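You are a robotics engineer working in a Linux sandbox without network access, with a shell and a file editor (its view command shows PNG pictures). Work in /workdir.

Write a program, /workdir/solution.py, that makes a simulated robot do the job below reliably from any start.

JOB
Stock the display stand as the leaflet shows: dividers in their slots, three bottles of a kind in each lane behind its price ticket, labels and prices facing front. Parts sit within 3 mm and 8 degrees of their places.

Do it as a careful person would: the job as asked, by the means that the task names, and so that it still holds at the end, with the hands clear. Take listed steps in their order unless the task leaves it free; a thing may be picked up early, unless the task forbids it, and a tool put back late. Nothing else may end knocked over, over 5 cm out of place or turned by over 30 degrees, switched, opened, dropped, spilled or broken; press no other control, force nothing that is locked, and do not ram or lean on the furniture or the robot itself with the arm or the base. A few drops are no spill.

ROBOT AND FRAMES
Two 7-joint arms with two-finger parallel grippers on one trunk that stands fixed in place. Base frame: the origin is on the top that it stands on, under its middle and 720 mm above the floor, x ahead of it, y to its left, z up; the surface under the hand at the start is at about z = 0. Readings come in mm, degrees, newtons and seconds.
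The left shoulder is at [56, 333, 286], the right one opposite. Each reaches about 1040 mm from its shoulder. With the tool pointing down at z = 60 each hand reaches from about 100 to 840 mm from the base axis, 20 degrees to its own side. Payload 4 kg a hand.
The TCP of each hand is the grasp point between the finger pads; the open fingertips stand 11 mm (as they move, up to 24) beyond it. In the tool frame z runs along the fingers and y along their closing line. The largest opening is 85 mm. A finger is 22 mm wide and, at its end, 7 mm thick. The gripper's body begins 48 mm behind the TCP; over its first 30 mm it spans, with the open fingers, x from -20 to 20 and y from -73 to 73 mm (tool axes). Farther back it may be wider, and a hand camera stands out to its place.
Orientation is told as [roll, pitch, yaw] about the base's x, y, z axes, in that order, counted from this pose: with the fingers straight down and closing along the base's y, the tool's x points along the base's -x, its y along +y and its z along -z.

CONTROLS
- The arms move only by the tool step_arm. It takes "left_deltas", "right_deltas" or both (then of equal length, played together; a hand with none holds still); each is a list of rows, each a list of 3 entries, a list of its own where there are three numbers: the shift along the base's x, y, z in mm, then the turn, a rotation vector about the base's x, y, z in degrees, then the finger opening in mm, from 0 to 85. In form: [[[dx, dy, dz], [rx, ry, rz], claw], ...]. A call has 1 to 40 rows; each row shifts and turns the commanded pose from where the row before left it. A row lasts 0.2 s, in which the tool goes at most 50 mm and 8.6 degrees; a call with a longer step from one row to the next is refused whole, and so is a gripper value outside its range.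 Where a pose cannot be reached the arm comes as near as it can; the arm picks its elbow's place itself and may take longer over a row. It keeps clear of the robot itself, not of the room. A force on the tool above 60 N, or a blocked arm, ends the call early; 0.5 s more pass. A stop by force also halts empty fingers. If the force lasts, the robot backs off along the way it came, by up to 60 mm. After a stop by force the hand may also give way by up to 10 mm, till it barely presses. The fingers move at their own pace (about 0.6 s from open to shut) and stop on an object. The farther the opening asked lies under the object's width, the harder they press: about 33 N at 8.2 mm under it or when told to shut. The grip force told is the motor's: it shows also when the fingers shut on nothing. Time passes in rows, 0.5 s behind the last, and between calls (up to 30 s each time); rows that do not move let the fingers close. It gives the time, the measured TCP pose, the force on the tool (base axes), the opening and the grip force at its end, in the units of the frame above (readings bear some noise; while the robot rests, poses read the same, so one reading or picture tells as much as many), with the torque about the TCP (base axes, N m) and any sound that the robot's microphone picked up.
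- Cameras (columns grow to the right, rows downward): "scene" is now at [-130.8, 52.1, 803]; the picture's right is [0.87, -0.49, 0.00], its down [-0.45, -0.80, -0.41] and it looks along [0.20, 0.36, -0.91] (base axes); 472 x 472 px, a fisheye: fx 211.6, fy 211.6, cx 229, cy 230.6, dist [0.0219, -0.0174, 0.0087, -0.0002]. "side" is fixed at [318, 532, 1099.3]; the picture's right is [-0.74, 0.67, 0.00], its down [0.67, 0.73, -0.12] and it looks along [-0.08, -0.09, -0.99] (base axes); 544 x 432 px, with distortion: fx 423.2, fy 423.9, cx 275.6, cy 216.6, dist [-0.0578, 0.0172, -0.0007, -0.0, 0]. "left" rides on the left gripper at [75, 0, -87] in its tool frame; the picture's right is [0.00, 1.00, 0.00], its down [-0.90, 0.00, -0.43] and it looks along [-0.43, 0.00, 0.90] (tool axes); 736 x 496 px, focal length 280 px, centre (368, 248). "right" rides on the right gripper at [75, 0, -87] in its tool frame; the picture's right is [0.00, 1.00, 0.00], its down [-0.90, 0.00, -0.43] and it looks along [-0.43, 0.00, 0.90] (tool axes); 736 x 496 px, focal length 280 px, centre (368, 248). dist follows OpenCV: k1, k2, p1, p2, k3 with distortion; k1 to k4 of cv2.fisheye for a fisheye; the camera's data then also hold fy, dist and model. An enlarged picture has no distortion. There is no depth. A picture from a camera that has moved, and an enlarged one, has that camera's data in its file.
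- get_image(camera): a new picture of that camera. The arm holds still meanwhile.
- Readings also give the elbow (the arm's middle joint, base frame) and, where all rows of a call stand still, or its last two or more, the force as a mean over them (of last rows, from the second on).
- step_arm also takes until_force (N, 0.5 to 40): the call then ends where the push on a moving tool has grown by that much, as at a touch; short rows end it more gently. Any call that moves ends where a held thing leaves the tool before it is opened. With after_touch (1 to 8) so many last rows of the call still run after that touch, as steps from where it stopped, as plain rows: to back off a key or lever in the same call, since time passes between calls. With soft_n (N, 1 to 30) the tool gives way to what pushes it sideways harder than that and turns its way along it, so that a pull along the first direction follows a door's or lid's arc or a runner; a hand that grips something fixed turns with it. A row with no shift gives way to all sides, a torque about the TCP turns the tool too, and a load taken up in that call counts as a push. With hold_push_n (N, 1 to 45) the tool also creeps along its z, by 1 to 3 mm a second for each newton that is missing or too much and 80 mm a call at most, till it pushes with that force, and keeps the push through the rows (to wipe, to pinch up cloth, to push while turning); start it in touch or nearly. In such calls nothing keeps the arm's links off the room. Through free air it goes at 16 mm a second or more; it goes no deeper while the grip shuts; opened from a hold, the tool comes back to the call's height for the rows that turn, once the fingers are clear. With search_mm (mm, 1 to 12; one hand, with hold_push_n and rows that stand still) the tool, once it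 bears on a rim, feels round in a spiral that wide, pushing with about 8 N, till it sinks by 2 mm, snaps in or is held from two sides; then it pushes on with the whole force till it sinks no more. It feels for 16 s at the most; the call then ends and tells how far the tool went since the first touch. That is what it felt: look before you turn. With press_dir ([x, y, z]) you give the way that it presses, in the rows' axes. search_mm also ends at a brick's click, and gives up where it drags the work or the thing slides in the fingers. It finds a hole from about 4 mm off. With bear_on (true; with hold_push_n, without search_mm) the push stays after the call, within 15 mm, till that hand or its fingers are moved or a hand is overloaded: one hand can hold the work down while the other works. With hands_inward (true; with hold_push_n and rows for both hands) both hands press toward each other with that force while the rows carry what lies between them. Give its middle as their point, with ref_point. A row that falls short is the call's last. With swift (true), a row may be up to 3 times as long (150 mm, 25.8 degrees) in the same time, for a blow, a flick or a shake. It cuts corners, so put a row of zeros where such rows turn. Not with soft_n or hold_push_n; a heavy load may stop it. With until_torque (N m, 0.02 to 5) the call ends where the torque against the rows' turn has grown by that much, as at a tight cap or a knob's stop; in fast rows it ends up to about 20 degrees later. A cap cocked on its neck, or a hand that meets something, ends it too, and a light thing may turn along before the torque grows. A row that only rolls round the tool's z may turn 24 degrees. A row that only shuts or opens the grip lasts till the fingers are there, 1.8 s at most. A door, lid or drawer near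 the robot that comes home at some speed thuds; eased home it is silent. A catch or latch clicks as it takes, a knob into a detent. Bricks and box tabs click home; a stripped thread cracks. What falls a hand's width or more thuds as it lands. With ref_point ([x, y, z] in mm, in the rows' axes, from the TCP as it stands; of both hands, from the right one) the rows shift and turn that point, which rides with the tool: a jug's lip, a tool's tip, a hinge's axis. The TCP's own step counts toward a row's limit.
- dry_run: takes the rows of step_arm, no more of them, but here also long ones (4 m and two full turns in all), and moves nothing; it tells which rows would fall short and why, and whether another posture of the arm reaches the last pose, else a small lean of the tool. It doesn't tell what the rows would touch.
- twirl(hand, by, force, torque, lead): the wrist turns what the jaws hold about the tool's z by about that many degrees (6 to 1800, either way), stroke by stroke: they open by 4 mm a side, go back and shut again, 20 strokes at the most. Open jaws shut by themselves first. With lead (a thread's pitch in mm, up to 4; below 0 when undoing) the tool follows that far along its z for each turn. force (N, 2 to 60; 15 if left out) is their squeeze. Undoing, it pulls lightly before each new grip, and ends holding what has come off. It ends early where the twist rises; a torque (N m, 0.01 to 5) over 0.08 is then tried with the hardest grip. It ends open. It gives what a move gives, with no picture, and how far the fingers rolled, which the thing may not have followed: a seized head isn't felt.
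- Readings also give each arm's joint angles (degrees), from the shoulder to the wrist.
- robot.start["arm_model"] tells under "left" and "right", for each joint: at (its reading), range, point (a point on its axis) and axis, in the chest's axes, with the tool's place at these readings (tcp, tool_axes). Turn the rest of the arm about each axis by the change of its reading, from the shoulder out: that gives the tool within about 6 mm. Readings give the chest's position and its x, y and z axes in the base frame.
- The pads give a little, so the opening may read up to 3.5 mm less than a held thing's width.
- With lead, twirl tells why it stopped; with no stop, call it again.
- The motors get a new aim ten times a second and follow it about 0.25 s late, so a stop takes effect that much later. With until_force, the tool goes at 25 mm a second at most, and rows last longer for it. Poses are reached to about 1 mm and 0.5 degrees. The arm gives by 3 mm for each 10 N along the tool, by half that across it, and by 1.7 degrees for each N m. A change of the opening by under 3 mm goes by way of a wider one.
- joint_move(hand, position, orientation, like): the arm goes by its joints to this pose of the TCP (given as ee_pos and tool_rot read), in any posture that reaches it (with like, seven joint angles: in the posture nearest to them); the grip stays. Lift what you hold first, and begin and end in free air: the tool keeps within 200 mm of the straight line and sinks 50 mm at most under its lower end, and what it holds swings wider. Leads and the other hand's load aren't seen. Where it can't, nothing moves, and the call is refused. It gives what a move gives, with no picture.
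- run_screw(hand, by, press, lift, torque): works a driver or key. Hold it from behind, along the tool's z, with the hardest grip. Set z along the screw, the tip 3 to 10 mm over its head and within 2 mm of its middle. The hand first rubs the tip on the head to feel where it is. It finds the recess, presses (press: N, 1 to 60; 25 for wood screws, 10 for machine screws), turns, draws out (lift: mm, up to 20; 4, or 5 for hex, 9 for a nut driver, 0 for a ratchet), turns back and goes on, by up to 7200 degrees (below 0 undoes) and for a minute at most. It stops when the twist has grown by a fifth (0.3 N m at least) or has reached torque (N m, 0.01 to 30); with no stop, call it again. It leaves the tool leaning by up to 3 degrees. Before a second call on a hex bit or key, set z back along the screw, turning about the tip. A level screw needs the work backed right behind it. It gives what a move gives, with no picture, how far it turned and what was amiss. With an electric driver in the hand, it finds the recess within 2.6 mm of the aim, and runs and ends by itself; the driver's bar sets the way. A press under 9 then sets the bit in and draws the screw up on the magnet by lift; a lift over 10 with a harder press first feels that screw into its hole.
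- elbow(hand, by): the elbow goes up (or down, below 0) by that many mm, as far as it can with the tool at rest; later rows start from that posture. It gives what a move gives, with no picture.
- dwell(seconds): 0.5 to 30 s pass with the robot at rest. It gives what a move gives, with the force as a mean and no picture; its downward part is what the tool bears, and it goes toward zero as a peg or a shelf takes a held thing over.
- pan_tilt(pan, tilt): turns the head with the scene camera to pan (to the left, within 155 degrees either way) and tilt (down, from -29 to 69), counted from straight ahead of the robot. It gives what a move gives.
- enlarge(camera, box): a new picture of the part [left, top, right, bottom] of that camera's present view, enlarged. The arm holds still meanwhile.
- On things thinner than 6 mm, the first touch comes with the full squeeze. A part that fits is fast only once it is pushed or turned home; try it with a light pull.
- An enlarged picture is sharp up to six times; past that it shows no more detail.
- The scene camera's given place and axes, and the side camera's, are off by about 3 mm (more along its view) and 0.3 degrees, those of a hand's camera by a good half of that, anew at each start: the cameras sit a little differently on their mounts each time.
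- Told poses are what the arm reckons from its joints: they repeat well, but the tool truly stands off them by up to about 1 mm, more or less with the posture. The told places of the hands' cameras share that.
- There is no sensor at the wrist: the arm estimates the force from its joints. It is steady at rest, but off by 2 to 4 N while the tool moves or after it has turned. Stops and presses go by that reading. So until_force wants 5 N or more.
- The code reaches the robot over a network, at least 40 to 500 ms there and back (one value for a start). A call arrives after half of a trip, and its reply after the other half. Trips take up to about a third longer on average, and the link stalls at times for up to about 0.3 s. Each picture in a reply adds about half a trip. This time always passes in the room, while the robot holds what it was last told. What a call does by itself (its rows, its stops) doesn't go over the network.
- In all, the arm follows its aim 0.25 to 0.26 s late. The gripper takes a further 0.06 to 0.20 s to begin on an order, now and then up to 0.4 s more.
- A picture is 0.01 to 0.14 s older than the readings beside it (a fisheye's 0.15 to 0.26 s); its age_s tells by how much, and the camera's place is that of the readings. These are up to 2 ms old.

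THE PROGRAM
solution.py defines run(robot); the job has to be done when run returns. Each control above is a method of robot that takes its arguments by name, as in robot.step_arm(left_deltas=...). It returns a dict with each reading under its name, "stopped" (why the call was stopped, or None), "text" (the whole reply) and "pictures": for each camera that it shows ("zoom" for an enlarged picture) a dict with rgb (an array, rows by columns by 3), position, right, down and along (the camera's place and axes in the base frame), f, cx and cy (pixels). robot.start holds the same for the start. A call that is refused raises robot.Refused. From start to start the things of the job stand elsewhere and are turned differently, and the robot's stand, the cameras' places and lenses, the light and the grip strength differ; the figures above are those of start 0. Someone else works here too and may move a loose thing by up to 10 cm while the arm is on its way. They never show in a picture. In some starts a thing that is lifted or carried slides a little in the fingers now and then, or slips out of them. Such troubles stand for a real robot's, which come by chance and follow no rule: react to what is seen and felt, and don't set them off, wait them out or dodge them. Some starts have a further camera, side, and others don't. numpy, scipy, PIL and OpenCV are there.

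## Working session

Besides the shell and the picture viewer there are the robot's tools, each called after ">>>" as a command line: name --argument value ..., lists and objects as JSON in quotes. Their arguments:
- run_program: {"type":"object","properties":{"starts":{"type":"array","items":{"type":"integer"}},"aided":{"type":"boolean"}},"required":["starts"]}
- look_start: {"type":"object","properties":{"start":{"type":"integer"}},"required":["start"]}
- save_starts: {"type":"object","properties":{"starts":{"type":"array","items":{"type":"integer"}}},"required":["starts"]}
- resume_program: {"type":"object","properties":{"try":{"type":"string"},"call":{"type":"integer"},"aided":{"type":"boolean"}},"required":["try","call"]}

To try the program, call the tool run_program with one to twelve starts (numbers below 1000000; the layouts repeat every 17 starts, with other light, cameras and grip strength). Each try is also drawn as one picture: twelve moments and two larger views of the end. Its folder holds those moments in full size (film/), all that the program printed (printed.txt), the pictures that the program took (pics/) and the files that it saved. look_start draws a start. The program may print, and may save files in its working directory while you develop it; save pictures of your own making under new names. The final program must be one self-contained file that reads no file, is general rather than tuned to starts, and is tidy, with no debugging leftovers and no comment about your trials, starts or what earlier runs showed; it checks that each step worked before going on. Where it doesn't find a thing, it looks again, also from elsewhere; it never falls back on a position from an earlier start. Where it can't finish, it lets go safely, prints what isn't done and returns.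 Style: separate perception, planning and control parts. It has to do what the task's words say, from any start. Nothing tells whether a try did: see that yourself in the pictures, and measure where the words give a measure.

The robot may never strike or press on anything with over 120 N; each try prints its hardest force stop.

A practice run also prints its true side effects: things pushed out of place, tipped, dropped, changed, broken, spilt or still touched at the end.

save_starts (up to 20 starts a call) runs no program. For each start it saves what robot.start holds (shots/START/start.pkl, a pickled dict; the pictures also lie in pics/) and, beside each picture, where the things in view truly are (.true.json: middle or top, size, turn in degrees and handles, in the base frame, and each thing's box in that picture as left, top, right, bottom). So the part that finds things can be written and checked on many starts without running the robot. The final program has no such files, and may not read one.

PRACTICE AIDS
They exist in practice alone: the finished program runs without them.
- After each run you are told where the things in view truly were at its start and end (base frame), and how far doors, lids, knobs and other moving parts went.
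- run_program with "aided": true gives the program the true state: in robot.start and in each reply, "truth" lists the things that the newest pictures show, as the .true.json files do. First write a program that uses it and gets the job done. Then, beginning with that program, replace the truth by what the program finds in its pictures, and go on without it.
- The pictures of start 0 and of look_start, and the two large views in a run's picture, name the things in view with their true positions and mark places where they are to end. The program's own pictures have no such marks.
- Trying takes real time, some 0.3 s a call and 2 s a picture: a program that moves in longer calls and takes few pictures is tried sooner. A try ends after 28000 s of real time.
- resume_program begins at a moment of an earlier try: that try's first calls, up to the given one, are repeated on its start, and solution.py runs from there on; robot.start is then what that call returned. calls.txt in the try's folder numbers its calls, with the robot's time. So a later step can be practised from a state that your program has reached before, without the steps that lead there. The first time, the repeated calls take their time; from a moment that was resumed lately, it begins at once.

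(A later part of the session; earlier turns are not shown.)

```bash
cd /workdir && cat src/30_kinematics.py src/32_grasps.py src/34_planner.py
```

```text
# ======================================================================================
# Planning: reach, clearance and the choice of grasps and views
# ======================================================================================

class Reach:
    """What one arm can reach with its elbow up, and paths that swing round its base."""

    UPPER_ARM, FOREARM, HAND = 420.8, 314.3, 309.5

    def __init__(self, shoulder):
        self.shoulder = np.asarray(shoulder, float)

    def _wrist(self, poses):
        return poses[..., :3, 3] - self.HAND * poses[..., :3, 2] - self.shoulder

    def bearing(self, pose):
        return heading(self._wrist(pose))

    def spin(self, poses):
        """The tool's turn about its own axis, counted from the middle of the last joint's range."""
        elbow_axis = unit(np.cross(Z, self._wrist(poses)))
        return angle_about(poses[..., :3, 2], -elbow_axis, poses[..., :3, 1])

    def margin(self, poses):
        """Degrees left to the nearest joint limit or singular posture; below 0 is out of reach."""
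        wrist, tool = self._wrist(poses), poses[..., :3, 2]
        span = np.linalg.norm(wrist, axis=-1)
        upper, fore = self.UPPER_ARM, self.FOREARM
        elbow_bend = np.degrees(np.arccos(np.clip((span**2 - upper**2 - fore**2) / (2 * upper * fore), -1, 1)))
        dip = np.arccos(np.clip((span**2 + fore**2 - upper**2) / (2 * span * fore), -1, 1))[..., None]
        elbow_axis = unit(np.cross(Z, wrist))
        forearm = unit(wrist) * np.cos(dip) + np.cross(elbow_axis, unit(wrist)) * np.sin(dip)
        wrist_axis = unit(np.cross(forearm, tool))
        wrist_bend = angle_between(forearm, tool)
        forearm_roll = angle_about(forearm, elbow_axis, wrist_axis)
        spin = self.spin(poses)
        last_joint = spin - angle_about(tool, elbow_axis, wrist_axis)
        radius = np.linalg.norm(wrist[..., :2], axis=-1)
        return np.min([elbow_bend - 20, 141 - elbow_bend, wrist_bend - 18, 112 - wrist_bend,
                       75 - abs(forearm_roll), 160 - abs(spin), 160 - abs(last_joint), (radius - 170) / 4], axis=0)

    def _coordinates(self, pose):
        wrist = self._wrist(pose)
        lean = turn(-Z * heading(wrist))[:3, :3] @ pose[:3, 2]
        return np.array([heading(wrist), np.hypot(*wrist[:2]), pose[2, 3], self.spin(pose), *lean])

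    def _pose(self, coordinates):
        bearing, radius, height, spin = coordinates[:4]
        tool = unit(coordinates[4:])
        across = unit(-Y + tool * tool[1])
        pose = shift(radius + self.HAND * tool[0], self.HAND * tool[1], height)
        pose[:3, :3] = np.column_stack([np.cross(across, tool), across, tool])
        return upright(*self.shoulder[:2], 0, bearing) @ pose @ turn(Z * spin)

    def swing(self, start, goal, last_joint=None):
        """Poses from start to goal that cut across where they can, but go round the arm's base
        and keep the last joint in its range."""
        first, last = self._coordinates(start), self._coordinates(goal)
        if last_joint is not None:
            first[3] = last_joint + wrapped(first[3] - last_joint)
        shares = np.linspace(0, 1, 2 + int(np.linalg.norm((last - first) * [0.8, 0.1, 0.1, 0.2, 12, 12, 12])))
        path = first + np.outer(shares, last - first)
        sweep = np.radians(np.clip(abs(last[0] - first[0]), 1, 170))
        chord = np.sin(sweep) / (np.sin(sweep * (1 - shares)) / first[1] + np.sin(sweep * shares) / last[1])
        path[:, 1] = np.maximum(chord, np.minimum(path[:, 1], 300))
        return np.array([self._pose(coordinates) for coordinates in path])

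    def station(self, bearing, radius, height, spin):
        """A pose with the tool pointing down, given by its bearing and distance from the arm's base."""
        return self._pose(np.array([bearing, radius, height, spin, 0, 0, -1.0]))


class Lens:
    """What a hand camera shows of points that are given in its tool's frame."""

    def __init__(self, view):
        self.from_tool = inverse(view.told) @ view.tool
        self.focal, self.centre, self.size = view.focal, view.centre, view.size

    def pixels(self, points):
        local = moved(self.from_tool, points)
        return self.centre + self.focal * local[:, :2] / np.maximum(local[:, 2:], 1.0)

    def shows(self, points):
        pixels = self.pixels(points)
        return ((pixels > 8) & (pixels < self.size - 8)).all(1) & ~hidden(gripper_solids(WIDE_OPEN), CAMERA, points, 3)

    def box(self, points, border=45):
        """The part of the picture to enlarge so as to show the points."""
        pixels = np.clip(self.pixels(points), 0, self.size)
        size = np.clip(np.ptp(pixels, axis=0) + 2 * border, self.size / 4, self.size)
        size = self.size * (size / self.size).max()
        corner = np.clip((pixels.min(0) + pixels.max(0) - size) / 2, 0, self.size - size)
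        return [int(value) for value in (*corner, *(corner + size))]


CAMERA_AND_WRIST = [block((55, 100), (-22, 22), (-125, -75)), block((0, 85), (-50, 50), (-230, -150)),
                    block((-38, 38), (-38, 38), (-350, -92))]


def hand_solids(opening):
    return gripper_solids(opening) + CAMERA_AND_WRIST


@functools.lru_cache(None)
def hand_points(opening):
    """Points all over the gripper, its camera and the wrist, in the tool frame."""
    return np.vstack([solid.edge_points(10)[0] for solid in gripper_solids(opening)]
                     + [solid.edge_points(25)[0] for solid in CAMERA_AND_WRIST]
                     + [solid.corners for solid in hand_solids(opening)])


def clearance(poses, points, solids, enough=20.0):
    """For each pose of the tool, the room that its points keep from the solids."""
    points = moved_by_each(np.asarray(poses), points)
    room, low, high = np.full(points.shape[:2], enough), points.min((0, 1)) - enough, points.max((0, 1)) + enough
    for solid in solids:
        first, last = solid.corners.min(0), solid.corners.max(0)
        if (first < high).all() and (last > low).all():
            near = ((points > first - enough) & (points < last + enough)).all(-1)
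            room[near] = np.minimum(room[near], solid.distance(points[near]))
    return room.min(1)


def roomiest(poses, points, solids, enough=20.0):
    """The index of the first of some tool poses that has enough room, or else of the one with the most."""
    return clearance(poses, points, solids, enough).argmax()


@dataclass(eq=False)
class Grasp:
    """The tool's pose in a part's frame, the part's width there, and the opening to come and go with.

    With a final grasp the part can be set into the stand. Over the length "wedge" the fingertips
    may brush what stands beside the part.
    """
    pose: np.ndarray
    width: float
    opening: float
    cost: float
    final: bool = False
    wedge: float = 0.0

    @property
    def fingers(self):
        return self.width, self.opening, self.wedge

    @property
    def points(self):
        return closing_points(*self.fingers)


@functools.lru_cache(None)
def closing_points(width, opening, wedge):
    """The open hand and the shut fingers, whose very tips may touch what a part lies on."""
    shut = hand_points(width)
    return np.vstack([hand_points(opening), shut[shut[:, 2] > -20] - 3 * Z]) - wedge * Z


def pinch(point, yaw, lean, depth, width):
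    """The tool leaning about its closing line, its pads on a point and reaching depth below it."""
    beyond = (depth - 11 * abs(np.sin(np.radians(lean)))) / np.cos(np.radians(lean))
    return upright(*point, yaw) @ turn(Y * lean) @ TOOL_DOWN @ shift(z=beyond - fingertip(width))


def cap_grasps(bottle):
    width = round(2 * bottle.cap_radius)
    return [Grasp(pinch(Z * (bottle.height - 9), yaw, lean, 10 + abs(lean) / 15, width), width, width + 8, abs(lean), True)
            for yaw in range(0, 360, 15) for lean in range(-60, 61, 15)]


def side_grasps(bottle):
    """A lying bottle held across its body or cap: fully, by the fingertips, or, in a lane, by its upper side."""
    rings = [(bottle.radius, height) for height in (20, 40, bottle.label[1] - 6)] + [(bottle.cap_radius, bottle.height - 9)]
    grasps = []
    for (radius, height), yaw, half in itertools.product(rings, range(0, 360, 15), (0, 180)):
        width, chord = round(2 * radius), round(2 * np.sqrt(radius**2 - 12**2))
        ways = [(lean, depth, width, width + spare, cost + abs(lean), 0)
                for depth, spare, cost in ((8, 8, 110), (1, 4, 170)) for lean in (-20, 0, 20)]
        for lean, depth, width, opening, cost, wedge in ways + [(0, -12, chord - 2, min(chord + 4, 47.5), 250, 9)]:
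            pose = upright(0, 0, height, yaw) @ turn(Y * (90 + lean)) @ pinch(0 * Z, half, 0, depth, width)
            grasps.append(Grasp(pose, width, opening, cost + abs(height - 50) / 5, wedge=wedge))
    return grasps


def face_grasps(plate):
    """A plate pinched between its faces: over its top edge, or else over one of the others."""
    offsets, depth, most = ((0, -12, 12, -30, 30, -55, 55), 13, 40) if plate is DIVIDER else ((0,), 9, 60)
    grasps = []
    for x, yaw, lean in itertools.product(offsets, (0, 180), range(-most, most + 1, 10)):
        pose = pinch((x, 0, plate.height - depth), yaw, lean, depth + abs(lean) / 15, plate.thickness)
        corner = moved(inverse(pose), (np.sign(pose[0, 0]) * plate.length / 2, 0, plate.height)) - CAMERA
        end_in_sight = -0.55 < corner[0] / corner[2] < 0.2
        grasps.append(Grasp(pose, plate.thickness, 14, abs(lean) + abs(x) / 2 + 30 * (not end_in_sight), True))
    for roll, yaw, lean in itertools.product((-90, 90, 180), (0, 180), (-30, 0, 30)):
        edge = (plate.height if roll == 180 else plate.length) / 2
        pose = shift(z=plate.height / 2) @ turn(Y * roll) @ pinch(Z * (edge - 8), yaw, lean, 8, plate.thickness)
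        grasps.append(Grasp(pose, plate.thickness, 14, 20 + abs(lean) / 2 + edge / 3, False))
    return grasps


def edge_grasps(plate):
    """A plate held between two opposite edges: as it lies flat, or a ticket as it stands."""
    ways = ([(x, 0, plate.height) for x in (0, -25, 25, -60, 60)] if plate is DIVIDER
            else [(0, 0, plate.height), (0, 90, plate.length)])
    grasps = [Grasp(shift(z=plate.height / 2) @ turn(X * side) @ pinch(X * x, yaw + half, lean, plate.thickness / 2 + 1.3, width),
                    width, width + 18, 30 + 2 * abs(lean) + abs(x) / 2, False)
              for x, yaw, width in ways for side in (-90, 90) for half in (0, 180) for lean in (-20, 0, 20)]
    if plate is TICKET:
        grasps += [Grasp(pinch(Z * (plate.height - 12), yaw, lean, 12, plate.length), plate.length, plate.length + 12,
                         10 + abs(lean) / 3, False) for yaw in (-90, 90) for lean in range(-60, 61, 15)]
    return grasps


@functools.lru_cache(None)
def grasps_of(shape):
    kinds = (cap_grasps, side_grasps) if isinstance(shape, BottleShape) else (face_grasps, edge_grasps)
    return [grasp for kind in kinds for grasp in kind(shape)]


@functools.lru_cache(None)
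def handover_costs(plate):
    """What it costs to pass a plate from each grasp (rows) to each grasp of the other hand (columns)."""
    grasps = grasps_of(plate)
    takers = np.array([grasp.pose for grasp in grasps if grasp.width == plate.thickness])
    costs = np.full((len(grasps), len(grasps)), np.inf)
    for row, giver in zip(costs, grasps):
        angles = angle_between(giver.pose[:3, 2], takers[:, :3, 2])
        apart = np.flatnonzero((angles > 55) & (angles < 125))
        if len(apart):
            solids = hand_solids(giver.width) + gripper_solids(giver.opening)
            room = clearance(inverse(giver.pose) @ takers[apart], hand_points(24), solids)
            row[apart] = np.where(room > 3, 150 + 4 * (20 - room) + abs(angles[apart] - 95), np.inf)
    return costs + [grasp.cost for grasp in grasps]


class Load:
    """A part in a hand: its pose in the tool frame, as gripped and as last seen, and where it could be put back."""

    def __init__(self, part, grasp, pose, origin=None):
        self.part, self.grasp, self.origin = part, grasp, origin
        self.gripped = self.pose = pose

    @property
    def points(self):
        return np.vstack([hand_points(self.grasp.width), moved(self.pose, self.part.shape.skin)])


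ABOVE_BOTTLES = 138.0
HOVER = 45.0


def towards(azimuth, tilt):
    """The direction that is tilted from straight up toward an azimuth."""
    return (turn(Z * azimuth) @ turn(Y * tilt))[:3, 2]


def slant_costs(tools):
    """The cost of tool poses for slanting so much that the wrist comes low."""
    slant = angle_between(tools[:, :3, 2], -Z)
    return np.where(slant < 68, 2 * np.maximum(slant - 50, 0), np.inf)


class Planner:
    """Chooses arms, grasps, views and routes, and learns to shun poses that have failed."""

    def __init__(self, arms):
        self.arms, self.scene, self.failures = arms, None, []
        self.body = [MAST] + [cylinder(50, 0, 700).at(shift(*arm.reach.shoulder[:2])) for arm in arms]
        self.random = np.random.default_rng(0)

    def other(self, arm):
        return self.arms[arm is self.arms[0]]

    def things(self, arm, without=None):
        """What may be in an arm's way or sight: the known things, and the other hand if that offers a part."""
        other = self.other(arm)
        offering = [solid.at(other.pose) for solid in hand_solids(other.opening)] if other.load else []
        return offering + (self.scene.solids(without) if self.scene else [])

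    def shun(self, arm, tool):
        self.failures.append((arm, tool))

    def _strain(self, arm, tools):
        """The cost of tool poses for joints near their ends and for earlier failures; endless out of reach."""
        margin = arm.reach.margin(tools)
        costs = np.where(margin > -4, np.maximum(20 - margin, 0) + 8 * np.maximum(3 - margin, 0), np.inf)
        for failed in (tool for who, tool in self.failures if who is arm):
            costs += 100 * np.maximum(1 - np.linalg.norm((tools - failed)[:, :3] * [1.6, 1.6, 1.6, 0.02], axis=(1, 2)), 0)
        return costs

    def _crowding(self, tools, points, solids, wanted):
        """The cost of tool poses for having less room than wanted; endless where the hand would touch."""
        clutter = self.scene.clutter
        room = clearance(tools, points, solids + self.body + [TABLE] + ([clutter.wall] if clutter else []), wanted)
        unknown = clutter.room(moved_by_each(tools, points[::5])).min(1) if clutter else 20
        return np.where(room > 1.2, 25 * (1 - room / wanted) + 2 * np.clip(20 - unknown, 0, 40), np.inf)

    def route(self, arm, goal, load, start=None):
        """Three legs, up, across and down: as low as clears everything, and round the robot's body."""
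        start, last_joint = (arm.pose, arm.last_joint) if start is None else (start, None)
        points = load.points if load else hand_points(WIDE_OPEN)
        things = self.things(arm, load.part if load else None) + [TABLE]
        lowest = max(min(start[2, 3], goal[2, 3]), 0 if load else ABOVE_BOTTLES + fingertip(0))
        options = []
        for height in np.arange(lowest, max(lowest + 1, 340), 12):
            path = arm.reach.swing(raised(start, height), raised(goal, height), last_joint)
            bow = np.sin(np.linspace(0, np.pi, len(path))) ** 0.7
            for _ in range(6):
                room = clearance(path, points[::3], self.body, 45.0)
                if room.min() > min(room[0], room[-1]) - 0.5:
                    break
                path[1:-1, 0, 3] += 25 * bow[1:-1]
            options.append((clearance(path, points, things, 14.0).min(), path))
            if options[-1][0] >= 14:
                break
        path = max(options, key=lambda option: option[0])[1]
        return list(path[:1]), list(path[1:]), [goal]

    def sight_lines(self, arm, part):
        """The slanting directions from which a part is seen best."""
        lines = np.array([towards(azimuth, 38) for azimuth in range(0, 360, 20)])
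        points, things = moved(part.pose, part.shape.core), self.things(arm, part)
        worth = np.array([1 - hidden(things, part.middle + 270 * line, points).mean() for line in lines])
        if not part.is_bottle:
            worth *= np.minimum(abs(lines @ part.pose[:3, 1]), 0.45)
        return lines[worth >= 0.8 * worth.max()]

    def viewpoints(self, arm, points, lines, distance, near):
        """Tool poses, best first, that show the points from one of some directions and are turned like a near one."""
        turns = [turn(tilt) @ turn(Z * yaw) for yaw in range(0, 360, 20) for tilt in grid(*2 * [range(-40, 41, 20)], [0])]
        sights = unit(np.array([(-0.15, 0, 1), (-0.45, 0, 1), (-0.8, 0, 1), (-0.2, -0.5, 1), (-0.2, 0.5, 1)]))
        tools, sights = np.repeat(turns @ near, len(sights), axis=0), np.tile(sights, (len(turns), 1))
        tools[:, :3, 3] = points.mean(0) - dot(tools[:, :3, :3], (CAMERA + distance * sights)[:, None])
        shown = arm.lens.shows(moved_by_each(inverse(tools), points).reshape(-1, 3)).reshape(len(tools), -1)
        costs = (self._strain(arm, tools) + 100 * (1 - shown.mean(1)) + 0.15 * angle_between(tools[:, :3, 2], -Z)
                 + 1.5 * angle_between(-dot(tools[:, :3, :3], sights[:, None])[:, None], lines).min(1)
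                 + 0.06 * abs(arm.reach.spin(tools) - arm.reach.spin(near))
                 + np.maximum(ABOVE_BOTTLES + fingertip(0) - tools[:, 2, 3], 0))
        best = np.argsort(costs)[:200]
        costs = costs[best] + self._crowding(tools[best], hand_points(WIDE_OPEN), self.things(arm), 50.0)
        return tools[best[np.argsort(costs)][np.sort(costs) < np.inf]]

    def _handling_costs(self, arm, part, pose):
        """The cost of holding a part at a pose with each grasp, and of lifting it clear from there."""
        grasps = grasps_of(part.shape)
        tools = pose @ np.array([grasp.pose for grasp in grasps])
        lifted = shift(z=ABOVE_BOTTLES if part.is_bottle else 100) @ tools
        costs = np.maximum(self._strain(arm, tools), self._strain(arm, lifted)) + slant_costs(tools)
        for fingers in {grasp.fingers for grasp in grasps}:
            chosen = (costs < np.inf) & [grasp.fingers == fingers for grasp in grasps]
            if chosen.any():
                costs[chosen] += self._crowding(tools[chosen], closing_points(*fingers), self.scene.solids(part), 8.0)
        return costs

    def placings(self, arm, part, place):
        """For each grasp, the cost of setting a part into a place, and the part's pose there in the stand's frame."""
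        grasps = grasps_of(part.shape)
        if not part.is_like(place) or (part.is_bottle and part.tilt > 20) or self.scene.is_blocked(place, part):
            return np.full(len(grasps), np.inf), None
        costs = np.array([self._handling_costs(arm, part, self.scene.stand @ pose) for pose in place.twins])
        return np.where([grasp.final for grasp in grasps], costs.min(0), np.inf), np.array(place.twins)[costs.argmin(0)]

    def _onward_costs(self, part, direct):
        """For each arm and grasp, the cost of bringing a part to its place when it may be regrasped:
        a bottle is stood on the table for that, and a plate goes from hand to hand."""
        if part.is_bottle:
            return {arm: np.minimum(direct[arm], 200) for arm in self.arms}
        costs = direct
        for _ in range(3):
            costs = {arm: np.minimum(direct[arm], (handover_costs(part.shape) + costs[self.other(arm)]).min(1))
                     for arm in self.arms}
        return costs

    def choose(self, parts, place, active):
        """The best (arm, part, grasp, pose in the stand) for filling a place with one of some parts, or None.

        The pose is None if the part has to be regrasped on its way.
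        """
        options = []
        for part in parts:
            grasps = grasps_of(part.shape)
            taking = {arm: self._handling_costs(arm, part, part.pose) + [grasp.cost + 15 * (arm is not active) for grasp in grasps]
                      for arm in self.arms}
            placing = {arm: self.placings(arm, part, place) for arm in self.arms}
            onward = direct = {arm: placing[arm][0] for arm in self.arms}
            if min((taking[arm] + direct[arm]).min() for arm in self.arms) > 180:
                onward = self._onward_costs(part, direct)
            for arm in self.arms:
                best = np.argmin(taking[arm] + onward[arm])
                pose = placing[arm][1][best] if onward[arm][best] == direct[arm][best] < np.inf else None
                options.append((taking[arm][best] + onward[arm][best], (arm, part, grasps[best], pose)))
        cost, choice = min(options, key=lambda option: option[0], default=(np.inf, None))
        return choice if cost < np.inf else None

    def handover(self, giver, place):
        """The grasp with which the other hand should take a held plate, and the plate's pose for that, or None."""
        taker, part, grasps = self.other(giver), giver.load.part, grasps_of(giver.load.part.shape)
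        onward = self._onward_costs(part, {arm: self.placings(arm, part, place)[0] for arm in self.arms})
        costs = handover_costs(part.shape)[grasps.index(giver.load.grasp)] + onward[taker]
        poses = np.tile(np.eye(4), (30000, 1, 1))
        poses[:, :3, :3] = Rotation.from_quat(self.random.normal(size=(len(poses), 4))).as_matrix()
        poses[:, :3, 3] = self.random.uniform((280, -100, 240), (440, 100, 330), (len(poses), 3))
        for grasp in (grasps[index] for index in np.argsort(costs)[:8] if costs[index] < np.inf):
            strain = 0
            for arm, tools in ((giver, poses @ inverse(giver.load.pose)), (taker, poses @ grasp.pose)):
                strain += self._strain(arm, tools) + self._strain(arm, tools @ shift(z=-2 * HOVER))
                strain += angle_between(tools[:, :3, 2], np.array([0.2, -arm.outward, -1]))
            if strain.min() < 160:
                return grasp, poses[strain.argmin()]
        return None

    def resting_pose(self, arm):
        """A pose for a held part on a bare spot of the table near the stand, upright if the hold allows it, or None."""
        load, spots = arm.load, self.scene.clutter.bare_spots(50)
        final = [grasp.final or not load.part.is_bottle for grasp in grasps_of(load.part.shape)]
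        for posture in (np.eye(4), lying(load.part.shape, -load.pose[2, :3])):
            size = np.linalg.norm(moved(posture, load.part.shape.corners)[:, :2], axis=1).max()
            free = spots[np.min([solid.distance(spots + 10 * Z) for solid in self.scene.solids() + self.body], axis=0) > size + 35]
            free = free[np.argsort(np.linalg.norm(free - self.scene.stand[:3, 3], axis=1))[:900:3]]
            poses = np.array([upright(*spot, yaw) @ posture for spot in free for yaw in range(0, 360, 30)]).reshape(-1, 4, 4)
            tools = poses @ inverse(load.pose)
            costs = (self._strain(arm, tools) + self._strain(arm, shift(z=ABOVE_BOTTLES) @ tools) + slant_costs(tools)
                     + 0.1 * np.linalg.norm((poses - self.scene.stand)[:, :3, 3], axis=1))
            for each in self.arms:
                costs += np.maximum(270 - np.linalg.norm(poses[:, :2, 3] - each.reach.shoulder[:2], axis=1), 0)
            for index in (index for index in np.argsort(costs)[:400] if costs[index] < np.inf):
                if (self._crowding(tools[[index]], load.grasp.points, self.scene.solids(), 15.0)[0] < 20
                        and min(self._handling_costs(each, load.part, poses[index])[final].min() for each in self.arms) < 18):
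                    return poses[index]
        return None
```

```bash
cd /workdir && cat src/40_control.py src/42_hands.py
```

```text
# ======================================================================================
# Control: moving the arms, and the steps of handling a part
# ======================================================================================

class Setback(Exception):
    """A step did not work out; the job looks again and plans anew."""


class Arm:
    """One arm with its gripper and camera. All moves start from the measured pose."""

    def __init__(self, robot, side):
        self.robot, self.side = robot, side
        model = robot.start["arm_model"][side]
        self.reach = Reach(np.add(robot.start["chest position"], [*model["point"][0][:2], model["point"][1][2]]))
        self.outward = np.sign(self.reach.shoulder[1])
        self._bearing_sign = np.sign(model["axis"][0][2])
        self._spin_sign = np.sign(np.dot(model["axis"][6], model["tool_axes"][2]))
        self._read(robot.start)
        self.claw, self.load = WIDE_OPEN, None
        self.calibration = Calibration(np.eye(4), np.full(3, 200.0))
        self.lens = Lens(self.look())

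    def _read(self, reply):
        self.pose = shift(*reply[f"{self.side}_ee_pos"])
        self.pose[:3, :3] = Rotation.from_euler("xyz", reply[f"{self.side}_tool_rot"], degrees=True).as_matrix()
        self.pose = self.pose @ TOOL_DOWN
        joints = reply[f"{self.side}_joint angles"]
        self.twist, self.last_joint = abs(joints[2]), self._spin_sign * joints[6]
        self.opening = float(np.clip(reply[f"{self.side}_width"], 0, WIDE_OPEN))
        return reply

    def look(self, points=None):
        """A new picture, enlarged on some points if they are given."""
        if points is None:
            picture = self.robot.get_image(camera=self.side)["pictures"][self.side]
        else:
            box = self.lens.box(moved(inverse(self.pose), points))
            picture = self.robot.enlarge(camera=self.side, box=box)["pictures"]["zoom"]
        return View(picture, self.pose, self.opening, self.calibration)

    def _rows(self, legs, stride, twist=8.0):
        """Rows along legs, each a list of poses, with even steps inside each leg."""
        rows, here = [], self.pose
        for leg in legs:
            poses = [here, *leg]
            efforts = [max(gap(a, b) / stride, np.linalg.norm(turn_between(a, b)) / twist, 1e-6)
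                       for a, b in zip(poses, poses[1:])]
            progress = np.r_[0, np.cumsum(efforts)]
            for mark in np.linspace(0, progress[-1], int(np.ceil(progress[-1])) + 1)[1:]:
                i = min(np.searchsorted(progress, mark), len(efforts)) - 1
                share, (a, b) = (mark - progress[i]) / efforts[i], poses[i:i + 2]
                there = turn(share * turn_between(a, b)) @ a
                there[:3, 3] = a[:3, 3] + share * (b - a)[:3, 3]
                rows.append([(there - here)[:3, 3].round(3).tolist(), turn_between(here, there).round(3).tolist(), self.claw])
                here = there
        return rows

    def _step(self, rows, **limits):
        reply = self._read(self.robot.step_arm(**{f"{self.side}_deltas": rows}, **limits))
        if self.load and ("left the tool" in (reply["stopped"] or "") or not self.holds(self.load.grasp.width)):
            name, self.load = self.load.part.name, None
            raise Setback(f"the {name} slipped out of the {self.side} hand")
        return reply

    def holds(self, width):
        return max(width - 5, width / 2) < self.opening < width + 3

    def follow(self, *legs, stride=40.0, **limits):
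        """Moves along the legs; returns why it ended early, or None."""
        rows = self._rows(legs, stride)
        for first in range(0, len(rows), 40):
            reply = self._step(rows[first:first + 40], **limits)
            if reply["stopped"]:
                return reply["stopped"]
        goal = legs[-1][-1]
        return "out of reach" if gap(self.pose, goal) > 6 or np.linalg.norm(turn_between(self.pose, goal)) > 4 else None

    def move(self, *legs, **settings):
        trouble = self.follow(*legs, **settings)
        if trouble:
            raise Setback(f"the {self.side} arm stopped: {trouble}")

    def creep(self, goal, stride=5.0):
        """Goes slowly toward a goal till it is there or touches something; returns the mm that are left."""
        for _ in range(6):
            before = self.pose
            if not self.follow([goal], stride=stride, until_force=7) or min(gap(self.pose, before), gap(self.pose, goal)) < 1.5:
                break
        return gap(self.pose, goal)

    def can_follow(self, *legs):
        """Asks the robot, without moving, whether it could go along the legs."""
        rows = next(rows for rows in (self._rows(legs, 40.0 * k, 10.0 * k) for k in itertools.count(1)) if len(rows) <= 40)
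        try:
            return "every row is in reach" in self.robot.dry_run(**{f"{self.side}_deltas": rows})["text"]
        except self.robot.Refused:
            return False

    def grip(self, claw):
        self.claw = float(claw)
        self.follow([self.pose])

    def reposture(self, station):
        """Goes by its joints to a station, with the elbow straight above the arm."""
        like = [self._bearing_sign * self.reach.bearing(station), 15, 0, 80, 0, 85, self._spin_sign * self.reach.spin(station)]
        orientation = Rotation.from_matrix((station @ TOOL_DOWN)[:3, :3]).as_euler("xyz", degrees=True)
        try:
            self._read(self.robot.joint_move(hand=self.side, position=station[:3, 3].tolist(),
                                             orientation=orientation.tolist(), like=[float(angle) for angle in like]))
        except self.robot.Refused:
            self.move(self.reach.swing(self.pose, station, self.last_joint))
        if gap(self.pose, station) > 10:
            raise Setback(f"the {self.side} arm did not get to its station")


class Hands:
    """The steps that the two arms can take. One arm works while the other waits at its side."""

    RING_RADIUS, RING_HEIGHT = 420.0, 380.0
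    # The height at which a part enters its place, and for each try: how far to the right and to the
    # back it is aimed, and how far above the floor it may stop and still be let go.
    INSERTIONS = {DIVIDER: (22, [(0, 0.8, 2.5), (0, 1.8, 2.5), (1.2, 1.5, 6), (-1.2, 1.5, 6), (0, 2.8, 6.5), (0, 0, 11)]),
                  TICKET: (13, [(0, 0, 3.5), (0, 0, 6.5), (1.5, 0.8, 6.5), (-1.5, -0.8, 6.5), (1.5, -0.8, 6.5), (-1.5, 0.8, 6.5)]),
                  BottleShape: (22, [(0, 0, 4), (0, 0, 4), (0, 1.5, 6), (0, -1.5, 8)])}

    def __init__(self, planner):
        self.planner, self.active = planner, None

    @property
    def scene(self):
        return self.planner.scene

    def travel(self, arm, goal, down=True):
        """Goes to a goal or to a pose straight above it; it feels its way wherever it sinks among things."""
        up, across, _ = self.planner.route(arm, goal, arm.load)
        trouble = arm.follow(up, across)
        if not trouble and down and gap(across[-1], goal) > 1 and arm.creep(goal) > 4:
            trouble = "something is in the way"
        if trouble:
            self.planner.shun(arm, goal)
            raise Setback(f"the {arm.side} arm stopped: {trouble}")

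    def rise(self, arm):
        """Brings an empty hand up from among the things; where the robot's body is in its way, it goes forward first."""
        for detour in ((0, 0, 0), (50, 0, 15), (0, 0, 80), (80, 0, 0)):
            if arm.pose[2, 3] > self.RING_HEIGHT - 70:
                break
            start = shift(*detour) @ arm.pose
            above = arm.reach.station(arm.reach.bearing(start), self.RING_RADIUS, self.RING_HEIGHT, np.clip(arm.last_joint, -150, 150))
            arm.follow([start], *self.planner.route(arm, above, None, start)[:2])
        if arm.pose[2, 3] < 250:
            raise Setback(f"the {arm.side} arm cannot rise")

    def _swing_round(self, arm, bearing, spin):
        self.rise(arm)
        arm.reposture(arm.reach.station(bearing, self.RING_RADIUS, self.RING_HEIGHT, spin))

    def park(self, arm):
        if abs(arm.reach.bearing(arm.pose) - 90 * arm.outward) > 5 or arm.pose[2, 3] < self.RING_HEIGHT - 10:
            self._swing_round(arm, 90 * arm.outward, np.clip(arm.last_joint, -90, 90))

    def face(self, arm, tool):
        """Brings an arm into a fresh posture near a pose, if it is far from it or has wound itself up."""
        bearing = arm.outward * np.clip(arm.outward * arm.reach.bearing(tool), -50, 90)
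        if abs(bearing - arm.reach.bearing(arm.pose)) > 80 or arm.twist > 55:
            self._swing_round(arm, bearing, np.clip(arm.reach.spin(tool), -150, 150))

    def call(self, arm, tool):
        """Makes an arm the working one, about to go to a pose."""
        self.park(self.planner.other(arm))
        self.face(arm, tool)
        self.active = arm

    def look_from(self, arm, station):
        self.call(arm, station)
        arm.claw = WIDE_OPEN
        self.travel(arm, station)
        return arm.look()

    def look_at(self, arm, shape, pose, lines, distance, near):
        """An enlarged view of a thing from one of some directions."""
        arm.claw = WIDE_OPEN
        for _ in range(8):
            for tool in self.planner.viewpoints(arm, moved(pose, shape.extent), lines, distance, near)[:1]:
                if arm.can_follow(*self.planner.route(arm, tool, None)):
                    self.travel(arm, tool)
                    return arm.look(moved(pose, shape.corners))
                self.planner.shun(arm, tool)
        raise Setback(f"the {arm.side} arm finds no place to look from")

    def look_at_stand(self, arm, directions):
        """Views of the stand from (azimuth, tilt) directions, where azimuth 0 is its front."""
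        stand = self.scene.stand
        over = arm.reach.station(heading(stand[:3, 3] - arm.reach.shoulder), self.RING_RADIUS, self.RING_HEIGHT, 0)
        self.call(arm, over)
        return [self.look_at(arm, STAND, stand, [towards(heading(-stand[:3, 1]) + azimuth, tilt)], 310,
                             over @ turn(Z * arm.last_joint)) for azimuth, tilt in directions]

    def examine(self, arm, part, near):
        """Measures a part and reads its label, from as many sides as that takes; returns the views."""
        views, lines, others = [], self.planner.sight_lines(arm, part), self.planner.things(arm, part)
        placed = part.clarity > CLEAR and part not in self.scene.loose()
        while len(lines) and len(views) < 3:
            views.append(self.look_at(arm, part.shape, part.pose, lines, 270, near))
            if not measure(part, views, others, 10):
                self.scene.refuted.append(part.at(part.pose))
                raise Setback(f"the {part.name} is not where it was")
            labelled = part.is_bottle and part.tilt < 20
            if labelled and not placed:
                find_front(part, views, others)
            if (part.clarity > CLEAR or not labelled) and (part.stands or len(views) > 1):
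                break
            lines = lines[angle_between(lines, views[-1].eye - part.middle) > 35]
        return views

    def can_take(self, arm, part, grasp, goal):
        """Whether the robot confirms the way to a grasp and, if a goal is given, on to there."""
        tool = part.pose @ grasp.pose
        legs = [*self.planner.route(arm, tool @ shift(z=-HOVER), None), [tool]]
        arm.claw = grasp.opening + 6.0
        possible = arm.can_follow(*legs)
        if possible and goal is not None:
            start, tool = tool, goal @ grasp.pose
            possible = arm.can_follow(*legs, *self.planner.route(arm, tool, Load(part, grasp, inverse(grasp.pose)), start))
        if not possible:
            self.planner.shun(arm, tool)
        return possible

    def take(self, arm, part, grasp, views):
        """Measures a part once more from right above it, and grips it."""
        others = self.planner.things(arm, part)
        room = clearance([part.pose @ grasp.pose], grasp.points, others + self.planner.body + [TABLE])[0]
        arm.claw = float(min(grasp.opening + 2 * np.clip(room - 4, 0, 7), WIDE_OPEN))
        self.travel(arm, part.pose @ grasp.pose @ shift(z=-HOVER))
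        if not measure(part, [arm.look()] + ([] if part.is_bottle and part.stands else views), others, 6):
            raise Setback(f"the {part.name} is not where it was")
        tool = part.pose @ grasp.pose
        if grasp.wedge:
            tools = [tool @ upright(0, aside, 0, yaw) for aside in sorted(range(-8, 9), key=abs) for yaw in (0, -4, 4)]
            tool = tools[roomiest(tools, hand_points(grasp.opening), others, 3.0)]
        arm.move([tool @ shift(z=-30)])
        short = arm.creep(tool)
        if short < 3.5:
            arm.grip(0)
        if short >= 3.5 or not arm.holds(grasp.width):
            self.planner.shun(arm, tool)
            self.let_go(arm, max(arm.opening + 6, grasp.opening))
            raise Setback(f"the {arm.side} hand did not get hold of the {part.name}")
        self.scene.parts.remove(part)
        origin = part.pose if part.stands and not self.scene.over_stand(part.middle) else None
        arm.load = Load(part, grasp, between_pads(inverse(arm.pose) @ tool) @ inverse(grasp.pose), origin)

    def lift(self, arm):
        arm.move([shift(z=25) @ arm.pose], stride=8)

    def _check_load(self, arm):
        """Brings the held part's pose in the hand up to date; returns a whole view."""
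        load, view = arm.load, arm.look()
        if load.grasp.final and load.part.is_bottle:
            load.pose = inverse(arm.pose) @ see_held_bottle(load.part.at(arm.pose @ load.pose), view, self.scene.solids())
        elif load.grasp.final:
            plate, corners = load.part.at(arm.pose @ load.gripped), load.part.shape.corners
            near_end = moved(plate.pose, corners[corners[:, 0] * load.gripped[0, 0] > 0])
            load.pose = inverse(arm.pose) @ see_held_plate(plate, arm.look(near_end))
        return view

    def let_go(self, arm, opening):
        """Opens the hand and backs off. The squeeze is eased first, so that no pad drags the part along."""
        load, arm.load = arm.load, None
        if load:
            arm.grip(min(arm.opening + 2.3, WIDE_OPEN))
        arm.grip(min(opening, WIDE_OPEN))
        arm.follow([arm.pose @ shift(z=-HOVER)], stride=12)

    def _release(self, arm, pose):
        self.scene.parts.append(arm.load.part.at(pose))
        self.let_go(arm, arm.load.grasp.opening)

    def insert(self, arm, pose):
        """Sets the held part into the stand, at a pose in the stand's frame."""
        load = arm.load
        entry, tries = self.INSERTIONS.get(load.part.shape, self.INSERTIONS[BottleShape])

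        def aim(height, right=0.0, back=0.0):
            return self.scene.stand @ shift(right, back, height) @ pose @ inverse(load.pose)

        def freest(height, backs, enough):
            return backs[roomiest([aim(height, back=back) for back in backs], load.points, self.scene.solids(), enough)]

        def check():
            view = self._check_load(arm)
            if not self.scene.measure_stand(view, load.part.at(arm.pose @ load.pose).solids):
                raise Setback("the stand is not where it was")

        self.travel(arm, aim(entry + 32), down=False)
        check()
        above = aim(entry + 12, back=freest(entry + 12, (0, -2, 2, -4, 4), 4.5))
        arm.move([raised(above, arm.pose[2, 3])])
        arm.creep(above)
        yielding = freest(8, (0, -0.5, 0.5, -1, 1), 1.2) if load.part.is_bottle else 0
        for right, back, allowance in tries:
            check()
            arm.creep(aim(entry + 3, right, back + yielding))
            arm.creep(aim(-0.7, right, back + yielding), stride=2)
            if arm.pose[2, 3] - aim(0)[2, 3] < allowance:
                return self._release(arm, self.scene.stand @ pose)
            arm.move([shift(z=12) @ arm.pose], stride=8)
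        self.planner.shun(arm, aim(0))
        raise Setback(f"the {load.part.name} does not go into its place")

    def set_down(self, arm, pose=None):
        """Puts the held part down at a pose, or else on a bare spot of the table."""
        self._check_load(arm)
        for _ in range(10):
            pose = self.planner.resting_pose(arm) if pose is None else pose
            if pose is None:
                break
            tool = pose @ inverse(arm.load.pose)
            if arm.can_follow(*self.planner.route(arm, tool, arm.load)):
                self.travel(arm, shift(z=25) @ tool)
                arm.creep(shift(z=-2) @ tool, stride=2)
                return self._release(arm, pose)
            self.planner.shun(arm, tool)
            pose = None
        raise Setback(f"there is no spot for the {arm.load.part.name}")

    def hand_over(self, giver, place):
        """Passes the held plate to the other hand, and returns that one's arm."""
        taker, part, meeting = self.planner.other(giver), giver.load.part, self.planner.handover(giver, place)
        if meeting is None:
            raise Setback(f"there is no way to pass the {part.name} on")
        grasp, pose = meeting
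        self.travel(giver, pose @ inverse(giver.load.pose))
        part.pose = giver.pose @ giver.load.pose
        self.scene.parts.append(part)
        self._swing_round(taker, 20 * taker.outward, np.clip(taker.reach.spin(pose @ grasp.pose), -150, 150))
        views = self.examine(taker, part, pose @ grasp.pose)
        giver.load.gripped = giver.load.pose = inverse(giver.pose) @ part.pose
        if not self.can_take(taker, part, grasp, None):
            self.scene.parts.remove(part)
            self.park(taker)
            return giver
        self.take(taker, part, grasp, views)
        self.let_go(giver, giver.load.grasp.opening)
        giver.follow([giver.pose @ shift(z=-HOVER)])
        self.travel(giver, giver.reach.station(20 * giver.outward, self.RING_RADIUS, self.RING_HEIGHT, np.clip(giver.last_joint, -150, 150)))
        self.park(giver)
        self.active = taker
        return taker


def between_pads(offset):
    """What is left of a part's offset from its grasp once the pads have centred it."""
    return shift(offset[0, 3], 0, offset[2, 3]) @ turn(Y * turn_between(np.eye(4), offset)[1])
```

```bash
cd /workdir && cat src/50_job.py; cat dev_spy.py dev_drop.py
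```

```text
# ======================================================================================
# The job
# ======================================================================================

class Job:
    """Works through the leaflet. After a setback it puts down what it holds, looks at everything again and goes on."""

    # (bearing toward the arm's own side, distance from its base, spin of the tool)
    STATIONS = ((40, 300, -120), (35, 480, 0), (40, 300, 0), (40, 300, 120),
                (-40, 300, 120), (-40, 300, 0), (-35, 480, 0), (-40, 300, -120))
    FURTHER_STATIONS = ((-45, 520, -70), (-10, 560, -140), (0, 400, 60), (20, 560, 140), (70, 520, 70), (85, 350, -60))
    ALL_ROUND = ((-120, 16), (0, 16), (120, 16))
    SIDES_AND_FRONT = ((-115, 28), (115, 28), (0, 42))
    STAGE_ENDS = (4, 7, 10, 13, 16)
    MOST_SETBACKS = 14

    def __init__(self, robot):
        self.robot = robot
        self.arms = [Arm(robot, "left"), Arm(robot, "right")]
        self.planner = Planner(self.arms)
        self.hands = Hands(self.planner)
        self.calibrated = set()

    @property
    def scene(self):
        return self.planner.scene

    def run(self):
        for _ in range(self.MOST_SETBACKS):
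            if self._try(self.free_hands, self.survey, self.stock):
                break
        self._try(self.free_hands)
        for arm in self.arms:
            self._try(functools.partial(self.hands.park, arm))
        self.report()

    def _try(self, *steps):
        try:
            for step in steps:
                step()
        except (Setback, self.robot.Refused) as trouble:
            print(f"Setback: {trouble}")
            return False
        return True

    def free_hands(self):
        """Puts a held part back, or on the table; at worst it is lowered till it touches, and let go."""
        for arm in self.arms:
            if arm.load:
                self._try(functools.partial(self.hands.park, self.planner.other(arm)))
                self._try(functools.partial(self.hands.set_down, arm, arm.load.origin))
            if arm.load:
                arm.creep(shift(z=-arm.pose[2, 3]) @ arm.pose)
            if arm.claw == 0:
                self.hands.let_go(arm, arm.opening + 12)
            self.hands.rise(arm)

    def survey(self):
        """Finds the stand and all the parts, from further stations too if something is missing."""
        views = {arm: [] for arm in self.arms}
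        for stations in (self.STATIONS, self.FURTHER_STATIONS):
            for arm in sorted(self.arms, key=lambda arm: arm is not self.hands.active):
                views[arm] += [self.hands.look_from(arm, arm.reach.station(bearing * arm.outward, radius, Hands.RING_HEIGHT, spin))
                               for bearing, radius, spin in stations]
            lacking = self._read_survey(views)
            if not lacking:
                return
        raise Setback(f"not found: {', '.join(lacking)}")

    def _read_survey(self, views):
        """Brings the scene up to date from each arm's views; returns the names of what isn't found."""
        for arm in self.arms:
            if arm not in self.calibrated:
                arm.calibration.white = find_white(views[arm])
            for view in views[arm]:
                view.calibrate(arm.calibration)
        every_view = sum(views.values(), [])
        stocked = [place for place in self.scene.places if self.scene.occupant(place)] if self.scene else []
        stand = find_stand(every_view, self.scene and self.scene.stand, stocked)
        if stand is None:
            return ["the stand"]
        if self.scene is None:
            products = read_lanes(every_view, stand)
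            if products is None:
                return ["the lanes' headers"]
            self.planner.scene = Scene(stand, products)
        self.scene.move_stand(stand)
        for arm in sorted(set(self.arms) - self.calibrated, key=lambda arm: arm is not self.hands.active):
            self._calibrate(arm, views[arm])
        if stocked:
            self.inspect()
        self.scene.survey(every_view)
        return sorted({place.name for place in self.scene.places if self.scene.missing(place)})

    def _calibrate(self, arm, views):
        mount, disagreement = find_mount(self.hands.look_at_stand(arm, self.ALL_ROUND), self.scene.stand)
        if disagreement > 2.5:
            raise Setback(f"the {arm.side} camera's views of the stand disagree")
        arm.calibration.mount = mount
        self.calibrated.add(arm)
        for view in views:
            view.calibrate(arm.calibration)

    def inspect(self):
        """Measures what is in the stand and reads the foremost labels; False if something isn't there."""
        arm = self.hands.active
        complete = self.scene.inspect(self.hands.look_at_stand(arm, self.SIDES_AND_FRONT))
        for bottle in self.scene.foremost_bottles():
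            self.scene.inspect_label(bottle, arm.look(moved(bottle.pose, bottle.shape.core)))
        return complete

    def stock(self):
        """Takes the leaflet's steps in order; each is inspected, and put right, before the next."""
        places = self.scene.places
        for first, end in zip((0, *self.STAGE_ENDS), self.STAGE_ENDS):
            for slack in (2.0, 2.3, 2.6, 2.9):
                begun = any(self.scene.occupant(place) for place in places[end:])
                wrong = [place for index, place in enumerate(places[:end])
                         if not self.scene.is_filled(place, slack if index >= first and not begun else 2.9)]
                if not wrong:
                    break
                for place in wrong:
                    self.fill(place)
                if not self.inspect():
                    raise Setback("the stand does not look as it should")

    def fill(self, place):
        for _ in range(8):
            if self.deliver(self.fetch(place), place):
                return
        raise Setback(f"no {place.name} could be brought to its place")

    def _choose(self, parts, place):
        """The best (arm, part, grasp) that the robot confirms to be in reach; failing that, one for a neighbour."""
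        for group in [parts] + [[neighbour] for neighbour in self.scene.neighbours(parts)]:
            for _ in range(30):
                choice = self.planner.choose(group, place, self.hands.active)
                if choice is None:
                    break
                arm, part, grasp, pose = choice
                self.hands.call(arm, part.pose @ grasp.pose)
                if self.hands.can_take(arm, part, grasp, None if pose is None else self.scene.stand @ pose):
                    return arm, part, grasp
        raise Setback(f"no {place.name} is in reach")

    def fetch(self, place):
        """Picks up a part that belongs in a place, or is in its way; returns the arm that holds it."""
        arm, part, grasp = self._choose(self.scene.candidates(place), place)
        for _ in range(4):
            examined, expected = (arm, part), part.pose
            views = self.hands.examine(arm, part, part.pose @ grasp.pose)
            if not part.stands or np.linalg.norm(turn_between(part.pose, expected)) > 12:
                arm, part, grasp = self._choose([part], place)
            if (arm, part) == examined:
                break
        self.hands.take(arm, part, grasp, views)
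        self.hands.lift(arm)
        return arm

    def deliver(self, arm, place):
        """Sets the held part into its place, and tells whether it did; a bottle may have to be regrasped first."""
        for _ in range(6):
            load = arm.load
            costs, poses = self.planner.placings(arm, load.part, place)
            index = grasps_of(load.part.shape).index(load.grasp)
            if costs[index] < np.inf:
                tool = self.scene.stand @ poses[index] @ inverse(load.pose)
                if arm.can_follow(*self.planner.route(arm, tool, load)):
                    self.hands.insert(arm, poses[index])
                    return True
                self.planner.shun(arm, tool)
            if load.part.is_bottle or not load.part.is_like(place):
                self.hands.set_down(arm)
                return False
            arm = self.hands.hand_over(arm, place)
        raise Setback(f"the {place.name} cannot be brought to its place")

    def report(self):
        if self.scene is None:
            print("Not done: the stand was not found.")
            return
        left = [place.name for place in self.scene.places if not self.scene.is_filled(place, 3.0)]
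        print(f"Not done: {', '.join(left)}." if left else "The stand is stocked.")


def run(robot):
    Job(robot).run()


import pickle,builtins,time,sys,traceback
_LF=open('log.txt','w')
def print(*a): builtins.print(*a,file=_LF,flush=True)
CALLS=[]; SPY=[]; LIMIT=2300
class Spy:
    def __init__(s,robot): s.r=robot; s.start=robot.start; s.Refused=robot.Refused; s.truth=robot.start.get('truth'); s.n=0; s.t=0; SPY.append(s)
    def __getattr__(s,k):
        def f(**kw):
            try: r=getattr(s.r,k)(**kw)
            except s.Refused as e: print('   ! refused',k,str(e)[:200]); raise
            if s.t>LIMIT: raise SystemError('too long')
            s.n+=1; s.t=r.get('time_s',s.t)
            if r.get('truth') is not None: s.truth=r['truth']
            CALLS.append((k,kw,{a:b for a,b in r.items() if a!='pictures'}))
            if k in('step_arm','joint_move'):
                ex=[l for l in r['text'].split('\n') if l.split(':')[0] not in s.start and 'allow a turn' not in l and 'mean force' not in l]
                if ex or r['stopped']: print('   !',s.n,[e[:130] for e in ex])
            if k=='joint_move': print('   jm',s.n,kw['hand'],r[kw['hand']+'_joint angles'])
            if k=='dry_run' and 'every row is in reach' not in r['text']: print('   dry',s.n,r['text'][:230].replace('\n',' '))
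            return r
        return f
def true_parts(truth):
    out=[];stand=None
    for t in truth:
        pr=next((p for p in PRODUCTS if p.name in t['name']),None)
        T=upright(*t['centre'][:2],t['foot_top_z'][0],t['yaw'])
        if 'stand' in t['name']: stand=T
        elif 'divider' in t['name']: out.append(Part(DIVIDER,None,T@turn(Z*90)))
        elif 'ticket' in t['name']: out.append(Part(TICKET,None,T))
        elif pr: out.append(Part(pr.bottle,pr,T))
    return stand,out
LOG=[]
_look=Arm.look
def look(self,points=None):
    tag='/'.join(f.name for f in traceback.extract_stack()[:-1] if f.name in('survey','_calibrate','inspect','examine','take','insert','_check_load','set_down','hand_over'))
    sc=JOB[0].scene if JOB else None
    P=lambda p:(p.name,p.pose.copy())
    v=_look(self,points); LOG.append(dict(tag=tag,n=self.robot.n,side=self.side,tool=v.tool,opening=v.opening,mount=self.calibration.mount,white=self.calibration.white,truth=self.robot.truth,
        stand=sc and sc.stand,parts=sc and [P(p) for p in sc.parts],load=self.load and (self.load.part.name,self.load.pose))); return v
Arm.look=look
JOB=[]; FITS=[]
def wrap(owner,name,before=None,after=None):
    g=globals(); f=g[name] if owner is None else getattr(owner,name)
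    def w(*a,**k):
        b=before(*a,**k) if before else None
        r=f(*a,**k)
        if after: after(r,b,*a,**k)
        return r
    if owner is None: g[name]=w
    else: setattr(owner,name,w)
def terr(part):
    T=[t for t in SPY[0].truth or [] if part.name.split()[-1] in t['name']]
    if not T: return ''
    t=min(T,key=lambda t:np.linalg.norm(t['centre']-part.middle))
    return 'terr %s yaw %.0f tilt %.0f/%.0f'%((part.middle-t['centre']).round(1),wrapped(heading(part.pose[:3,0])-t['yaw'],90 if part.shape is DIVIDER else 360),part.tilt,t['tilt'])
def stamp(): return '[%d %.0fs cpu%.0f]'%(SPY[0].n,SPY[0].t,time.process_time())
def gname(g,shape): return 'g%d w%.0f/%.0f lean%.0f'%(grasps_of(shape).index(g),g.width,g.opening,angle_between(g.pose[:3,2],-Z))
def sc_state(sc): return ' '.join('%.1f/%.0f'%sc.occupant(p).miss(sc.on_stand(p)) if sc.occupant(p) else '-' for p in sc.places)
def true_state(sc):
    if not SPY[0].truth: return ''
    S,P=true_parts(SPY[0].truth)
    if S is None: return ''
    return ' '.join('%.1f/%.0f'%m if m[0]<20 else '-' for m in (min([q.miss(p.at(S@p.pose)) for q in P if q.shape is p.shape]+[(99,0)]) for p in sc.places))
wrap(EdgeFit,'refine',None,lambda r,b,*a,**k:FITS.append((r.support,r.count,r.numbers)))
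wrap(Job,'run',lambda s:JOB.append(s))
wrap(Job,'fill',lambda s,p:print('==',stamp(),p.name,s.scene.places.index(p)))
wrap(Job,'_read_survey',lambda *a:print('survey',stamp()),lambda r,b,s,v:print('surveyed',stamp(),r,*([] if not s.scene else ['\n      %s %s %s'%(p.name,p.middle.round(),terr(p)) for p in s.scene.parts if p.tilt>3]),*['\n      TRUE %s %s tilt %s'%(t['name'],t['centre'],t['tilt']) for t in SPY[0].truth or [] if t['tilt']>4]))
wrap(None,'find_mount',None,lambda r,b,*a:print('mount',moved(r[0],CAMERA)-CAMERA,turn_between(np.eye(4),r[0]),round(r[1],2)))
wrap(Hands,'can_take',None,lambda r,b,s,arm,part,g,goal:print('   can_take',r,arm.side,part.name,part.middle.round(),gname(g,part.shape),'direct' if goal is not None else 'regrasp','twist',arm.twist))
wrap(None,'find_slide',None,lambda r,b,p,v:print('   slide',r[::2],FITS[-1][2][1::2].round(1),'sup %.2f'%FITS[-1][0],terr(p.at(p.pose@shift(*r)))))
wrap(None,'measure',lambda p,*a:p.middle,lambda r,b,p,v,*a:any(f.name in('examine','take') or f.name=='inspect' and not r for f in traceback.extract_stack()) and print('   measure',r>0,p.name,len(v),(p.middle-b).round(1),'sup %.2f'%FITS[-1][0],terr(p)))
wrap(None,'read_label',None,lambda r,b,*a:any(f.name in('examine','insert','inspect_label') for f in traceback.extract_stack()) and print('   label %.1f %.0f'%r))
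wrap(None,'see_held_bottle',None,lambda r,b,p,v,o:print('   in hand',FITS[-1][2][:3].round(1),'sup %.2f'%FITS[-1][0],'w',v.opening,terr(p.at(r))))
wrap(Scene,'measure_stand',None,lambda r,b,*a:print('   stand',FITS[-1][2].round(1),'sup %.2f n%.0f'%FITS[-1][:2]))
wrap(Scene,'inspect',None,lambda r,b,s,v:print('INSPECT',stamp(),r,sc_state(s),'\n   true',true_state(s)))
wrap(Hands,'_release',lambda s,arm,pose:print('   release',stamp(),moved(inverse(pose),(arm.pose@arm.load.pose)[:3,3]),CALLS[-1][2].get(arm.side+'_contact_force')))
wrap(Planner,'handover',None,lambda r,b,s,g,p:print('   handover',stamp(),g.side,r and (gname(r[0],g.load.part.shape),r[1][:3,3].round())))
wrap(Planner,'resting_pose',None,lambda r,b,s,a:print('   rest',stamp(),r is not None and (r[:3,3].round(),r[:3,2])))
Job.MOST_SETBACKS=5
def run(robot):
    np.set_printoptions(suppress=True,precision=2,linewidth=200)
    try: Job(Spy(robot)).run(); print('END',stamp())
    except Exception: print(traceback.format_exc()); raise
    finally: pickle.dump(LOG,open('log.pkl','wb')); pickle.dump(CALLS,open('calls.pkl','wb'))


LIMIT=3000; Job.MOST_SETBACKS=8
DROP=dict(armed=None,n=0,rng=None,last=False)
P_BOTTLE,P_PLATE,MOST_DROPS=0.5,0.0,4
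def _arm_drop(s,arm,pose):
    if DROP['rng'] is None: DROP['rng']=np.random.default_rng(int(SPY[0].start['pictures']['left']['rgb'].sum()))
    g=DROP['rng']
    if DROP['n']<MOST_DROPS and g.random()<(P_BOTTLE if arm.load.part.is_bottle else P_PLATE): DROP['armed']=g.uniform(0.15,1.05)
wrap(Hands,'insert',_arm_drop)
_step0=Arm._step
def _step(self,rows,**limits):
    f,DROP['armed']=DROP['armed'],None
    if f is None or not self.load: return _step0(self,rows,**limits)
    DROP['n']+=1; k=int(f*len(rows)); w=self.opening+12
    rows=(rows+[[[0,0,0],[0,0,0],0]]*3)[:k+2]; rows=rows[:k]+[[r[0],r[1],w] for r in rows[k:]]
    self._read(self.robot.step_arm(**{self.side+'_deltas':rows})); name,self.load=self.load.part.name,None
    raise Setback('FORCED drop of %s %.2f at %s stand %s'%(name,f,self.pose[:3,3].round(),moved(inverse(JOB[0].scene.stand),self.pose[:3,3])[:2].round()))
Arm._step=_step
_try0=Job._try; SAME=[]
def _try(self,*steps):
    n=DROP['n']; filled=self.scene and sum(bool(self.scene.occupant(p)) for p in self.scene.places)
    r=_try0(self,*steps)
    if len(steps)==3:
        SAME.append(n==DROP['n'] and filled==(self.scene and sum(bool(self.scene.occupant(p)) for p in self.scene.places)))
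        if SAME[-2:]==[True,True]: raise SystemError('no progress')
    return r
Job._try=_try
```

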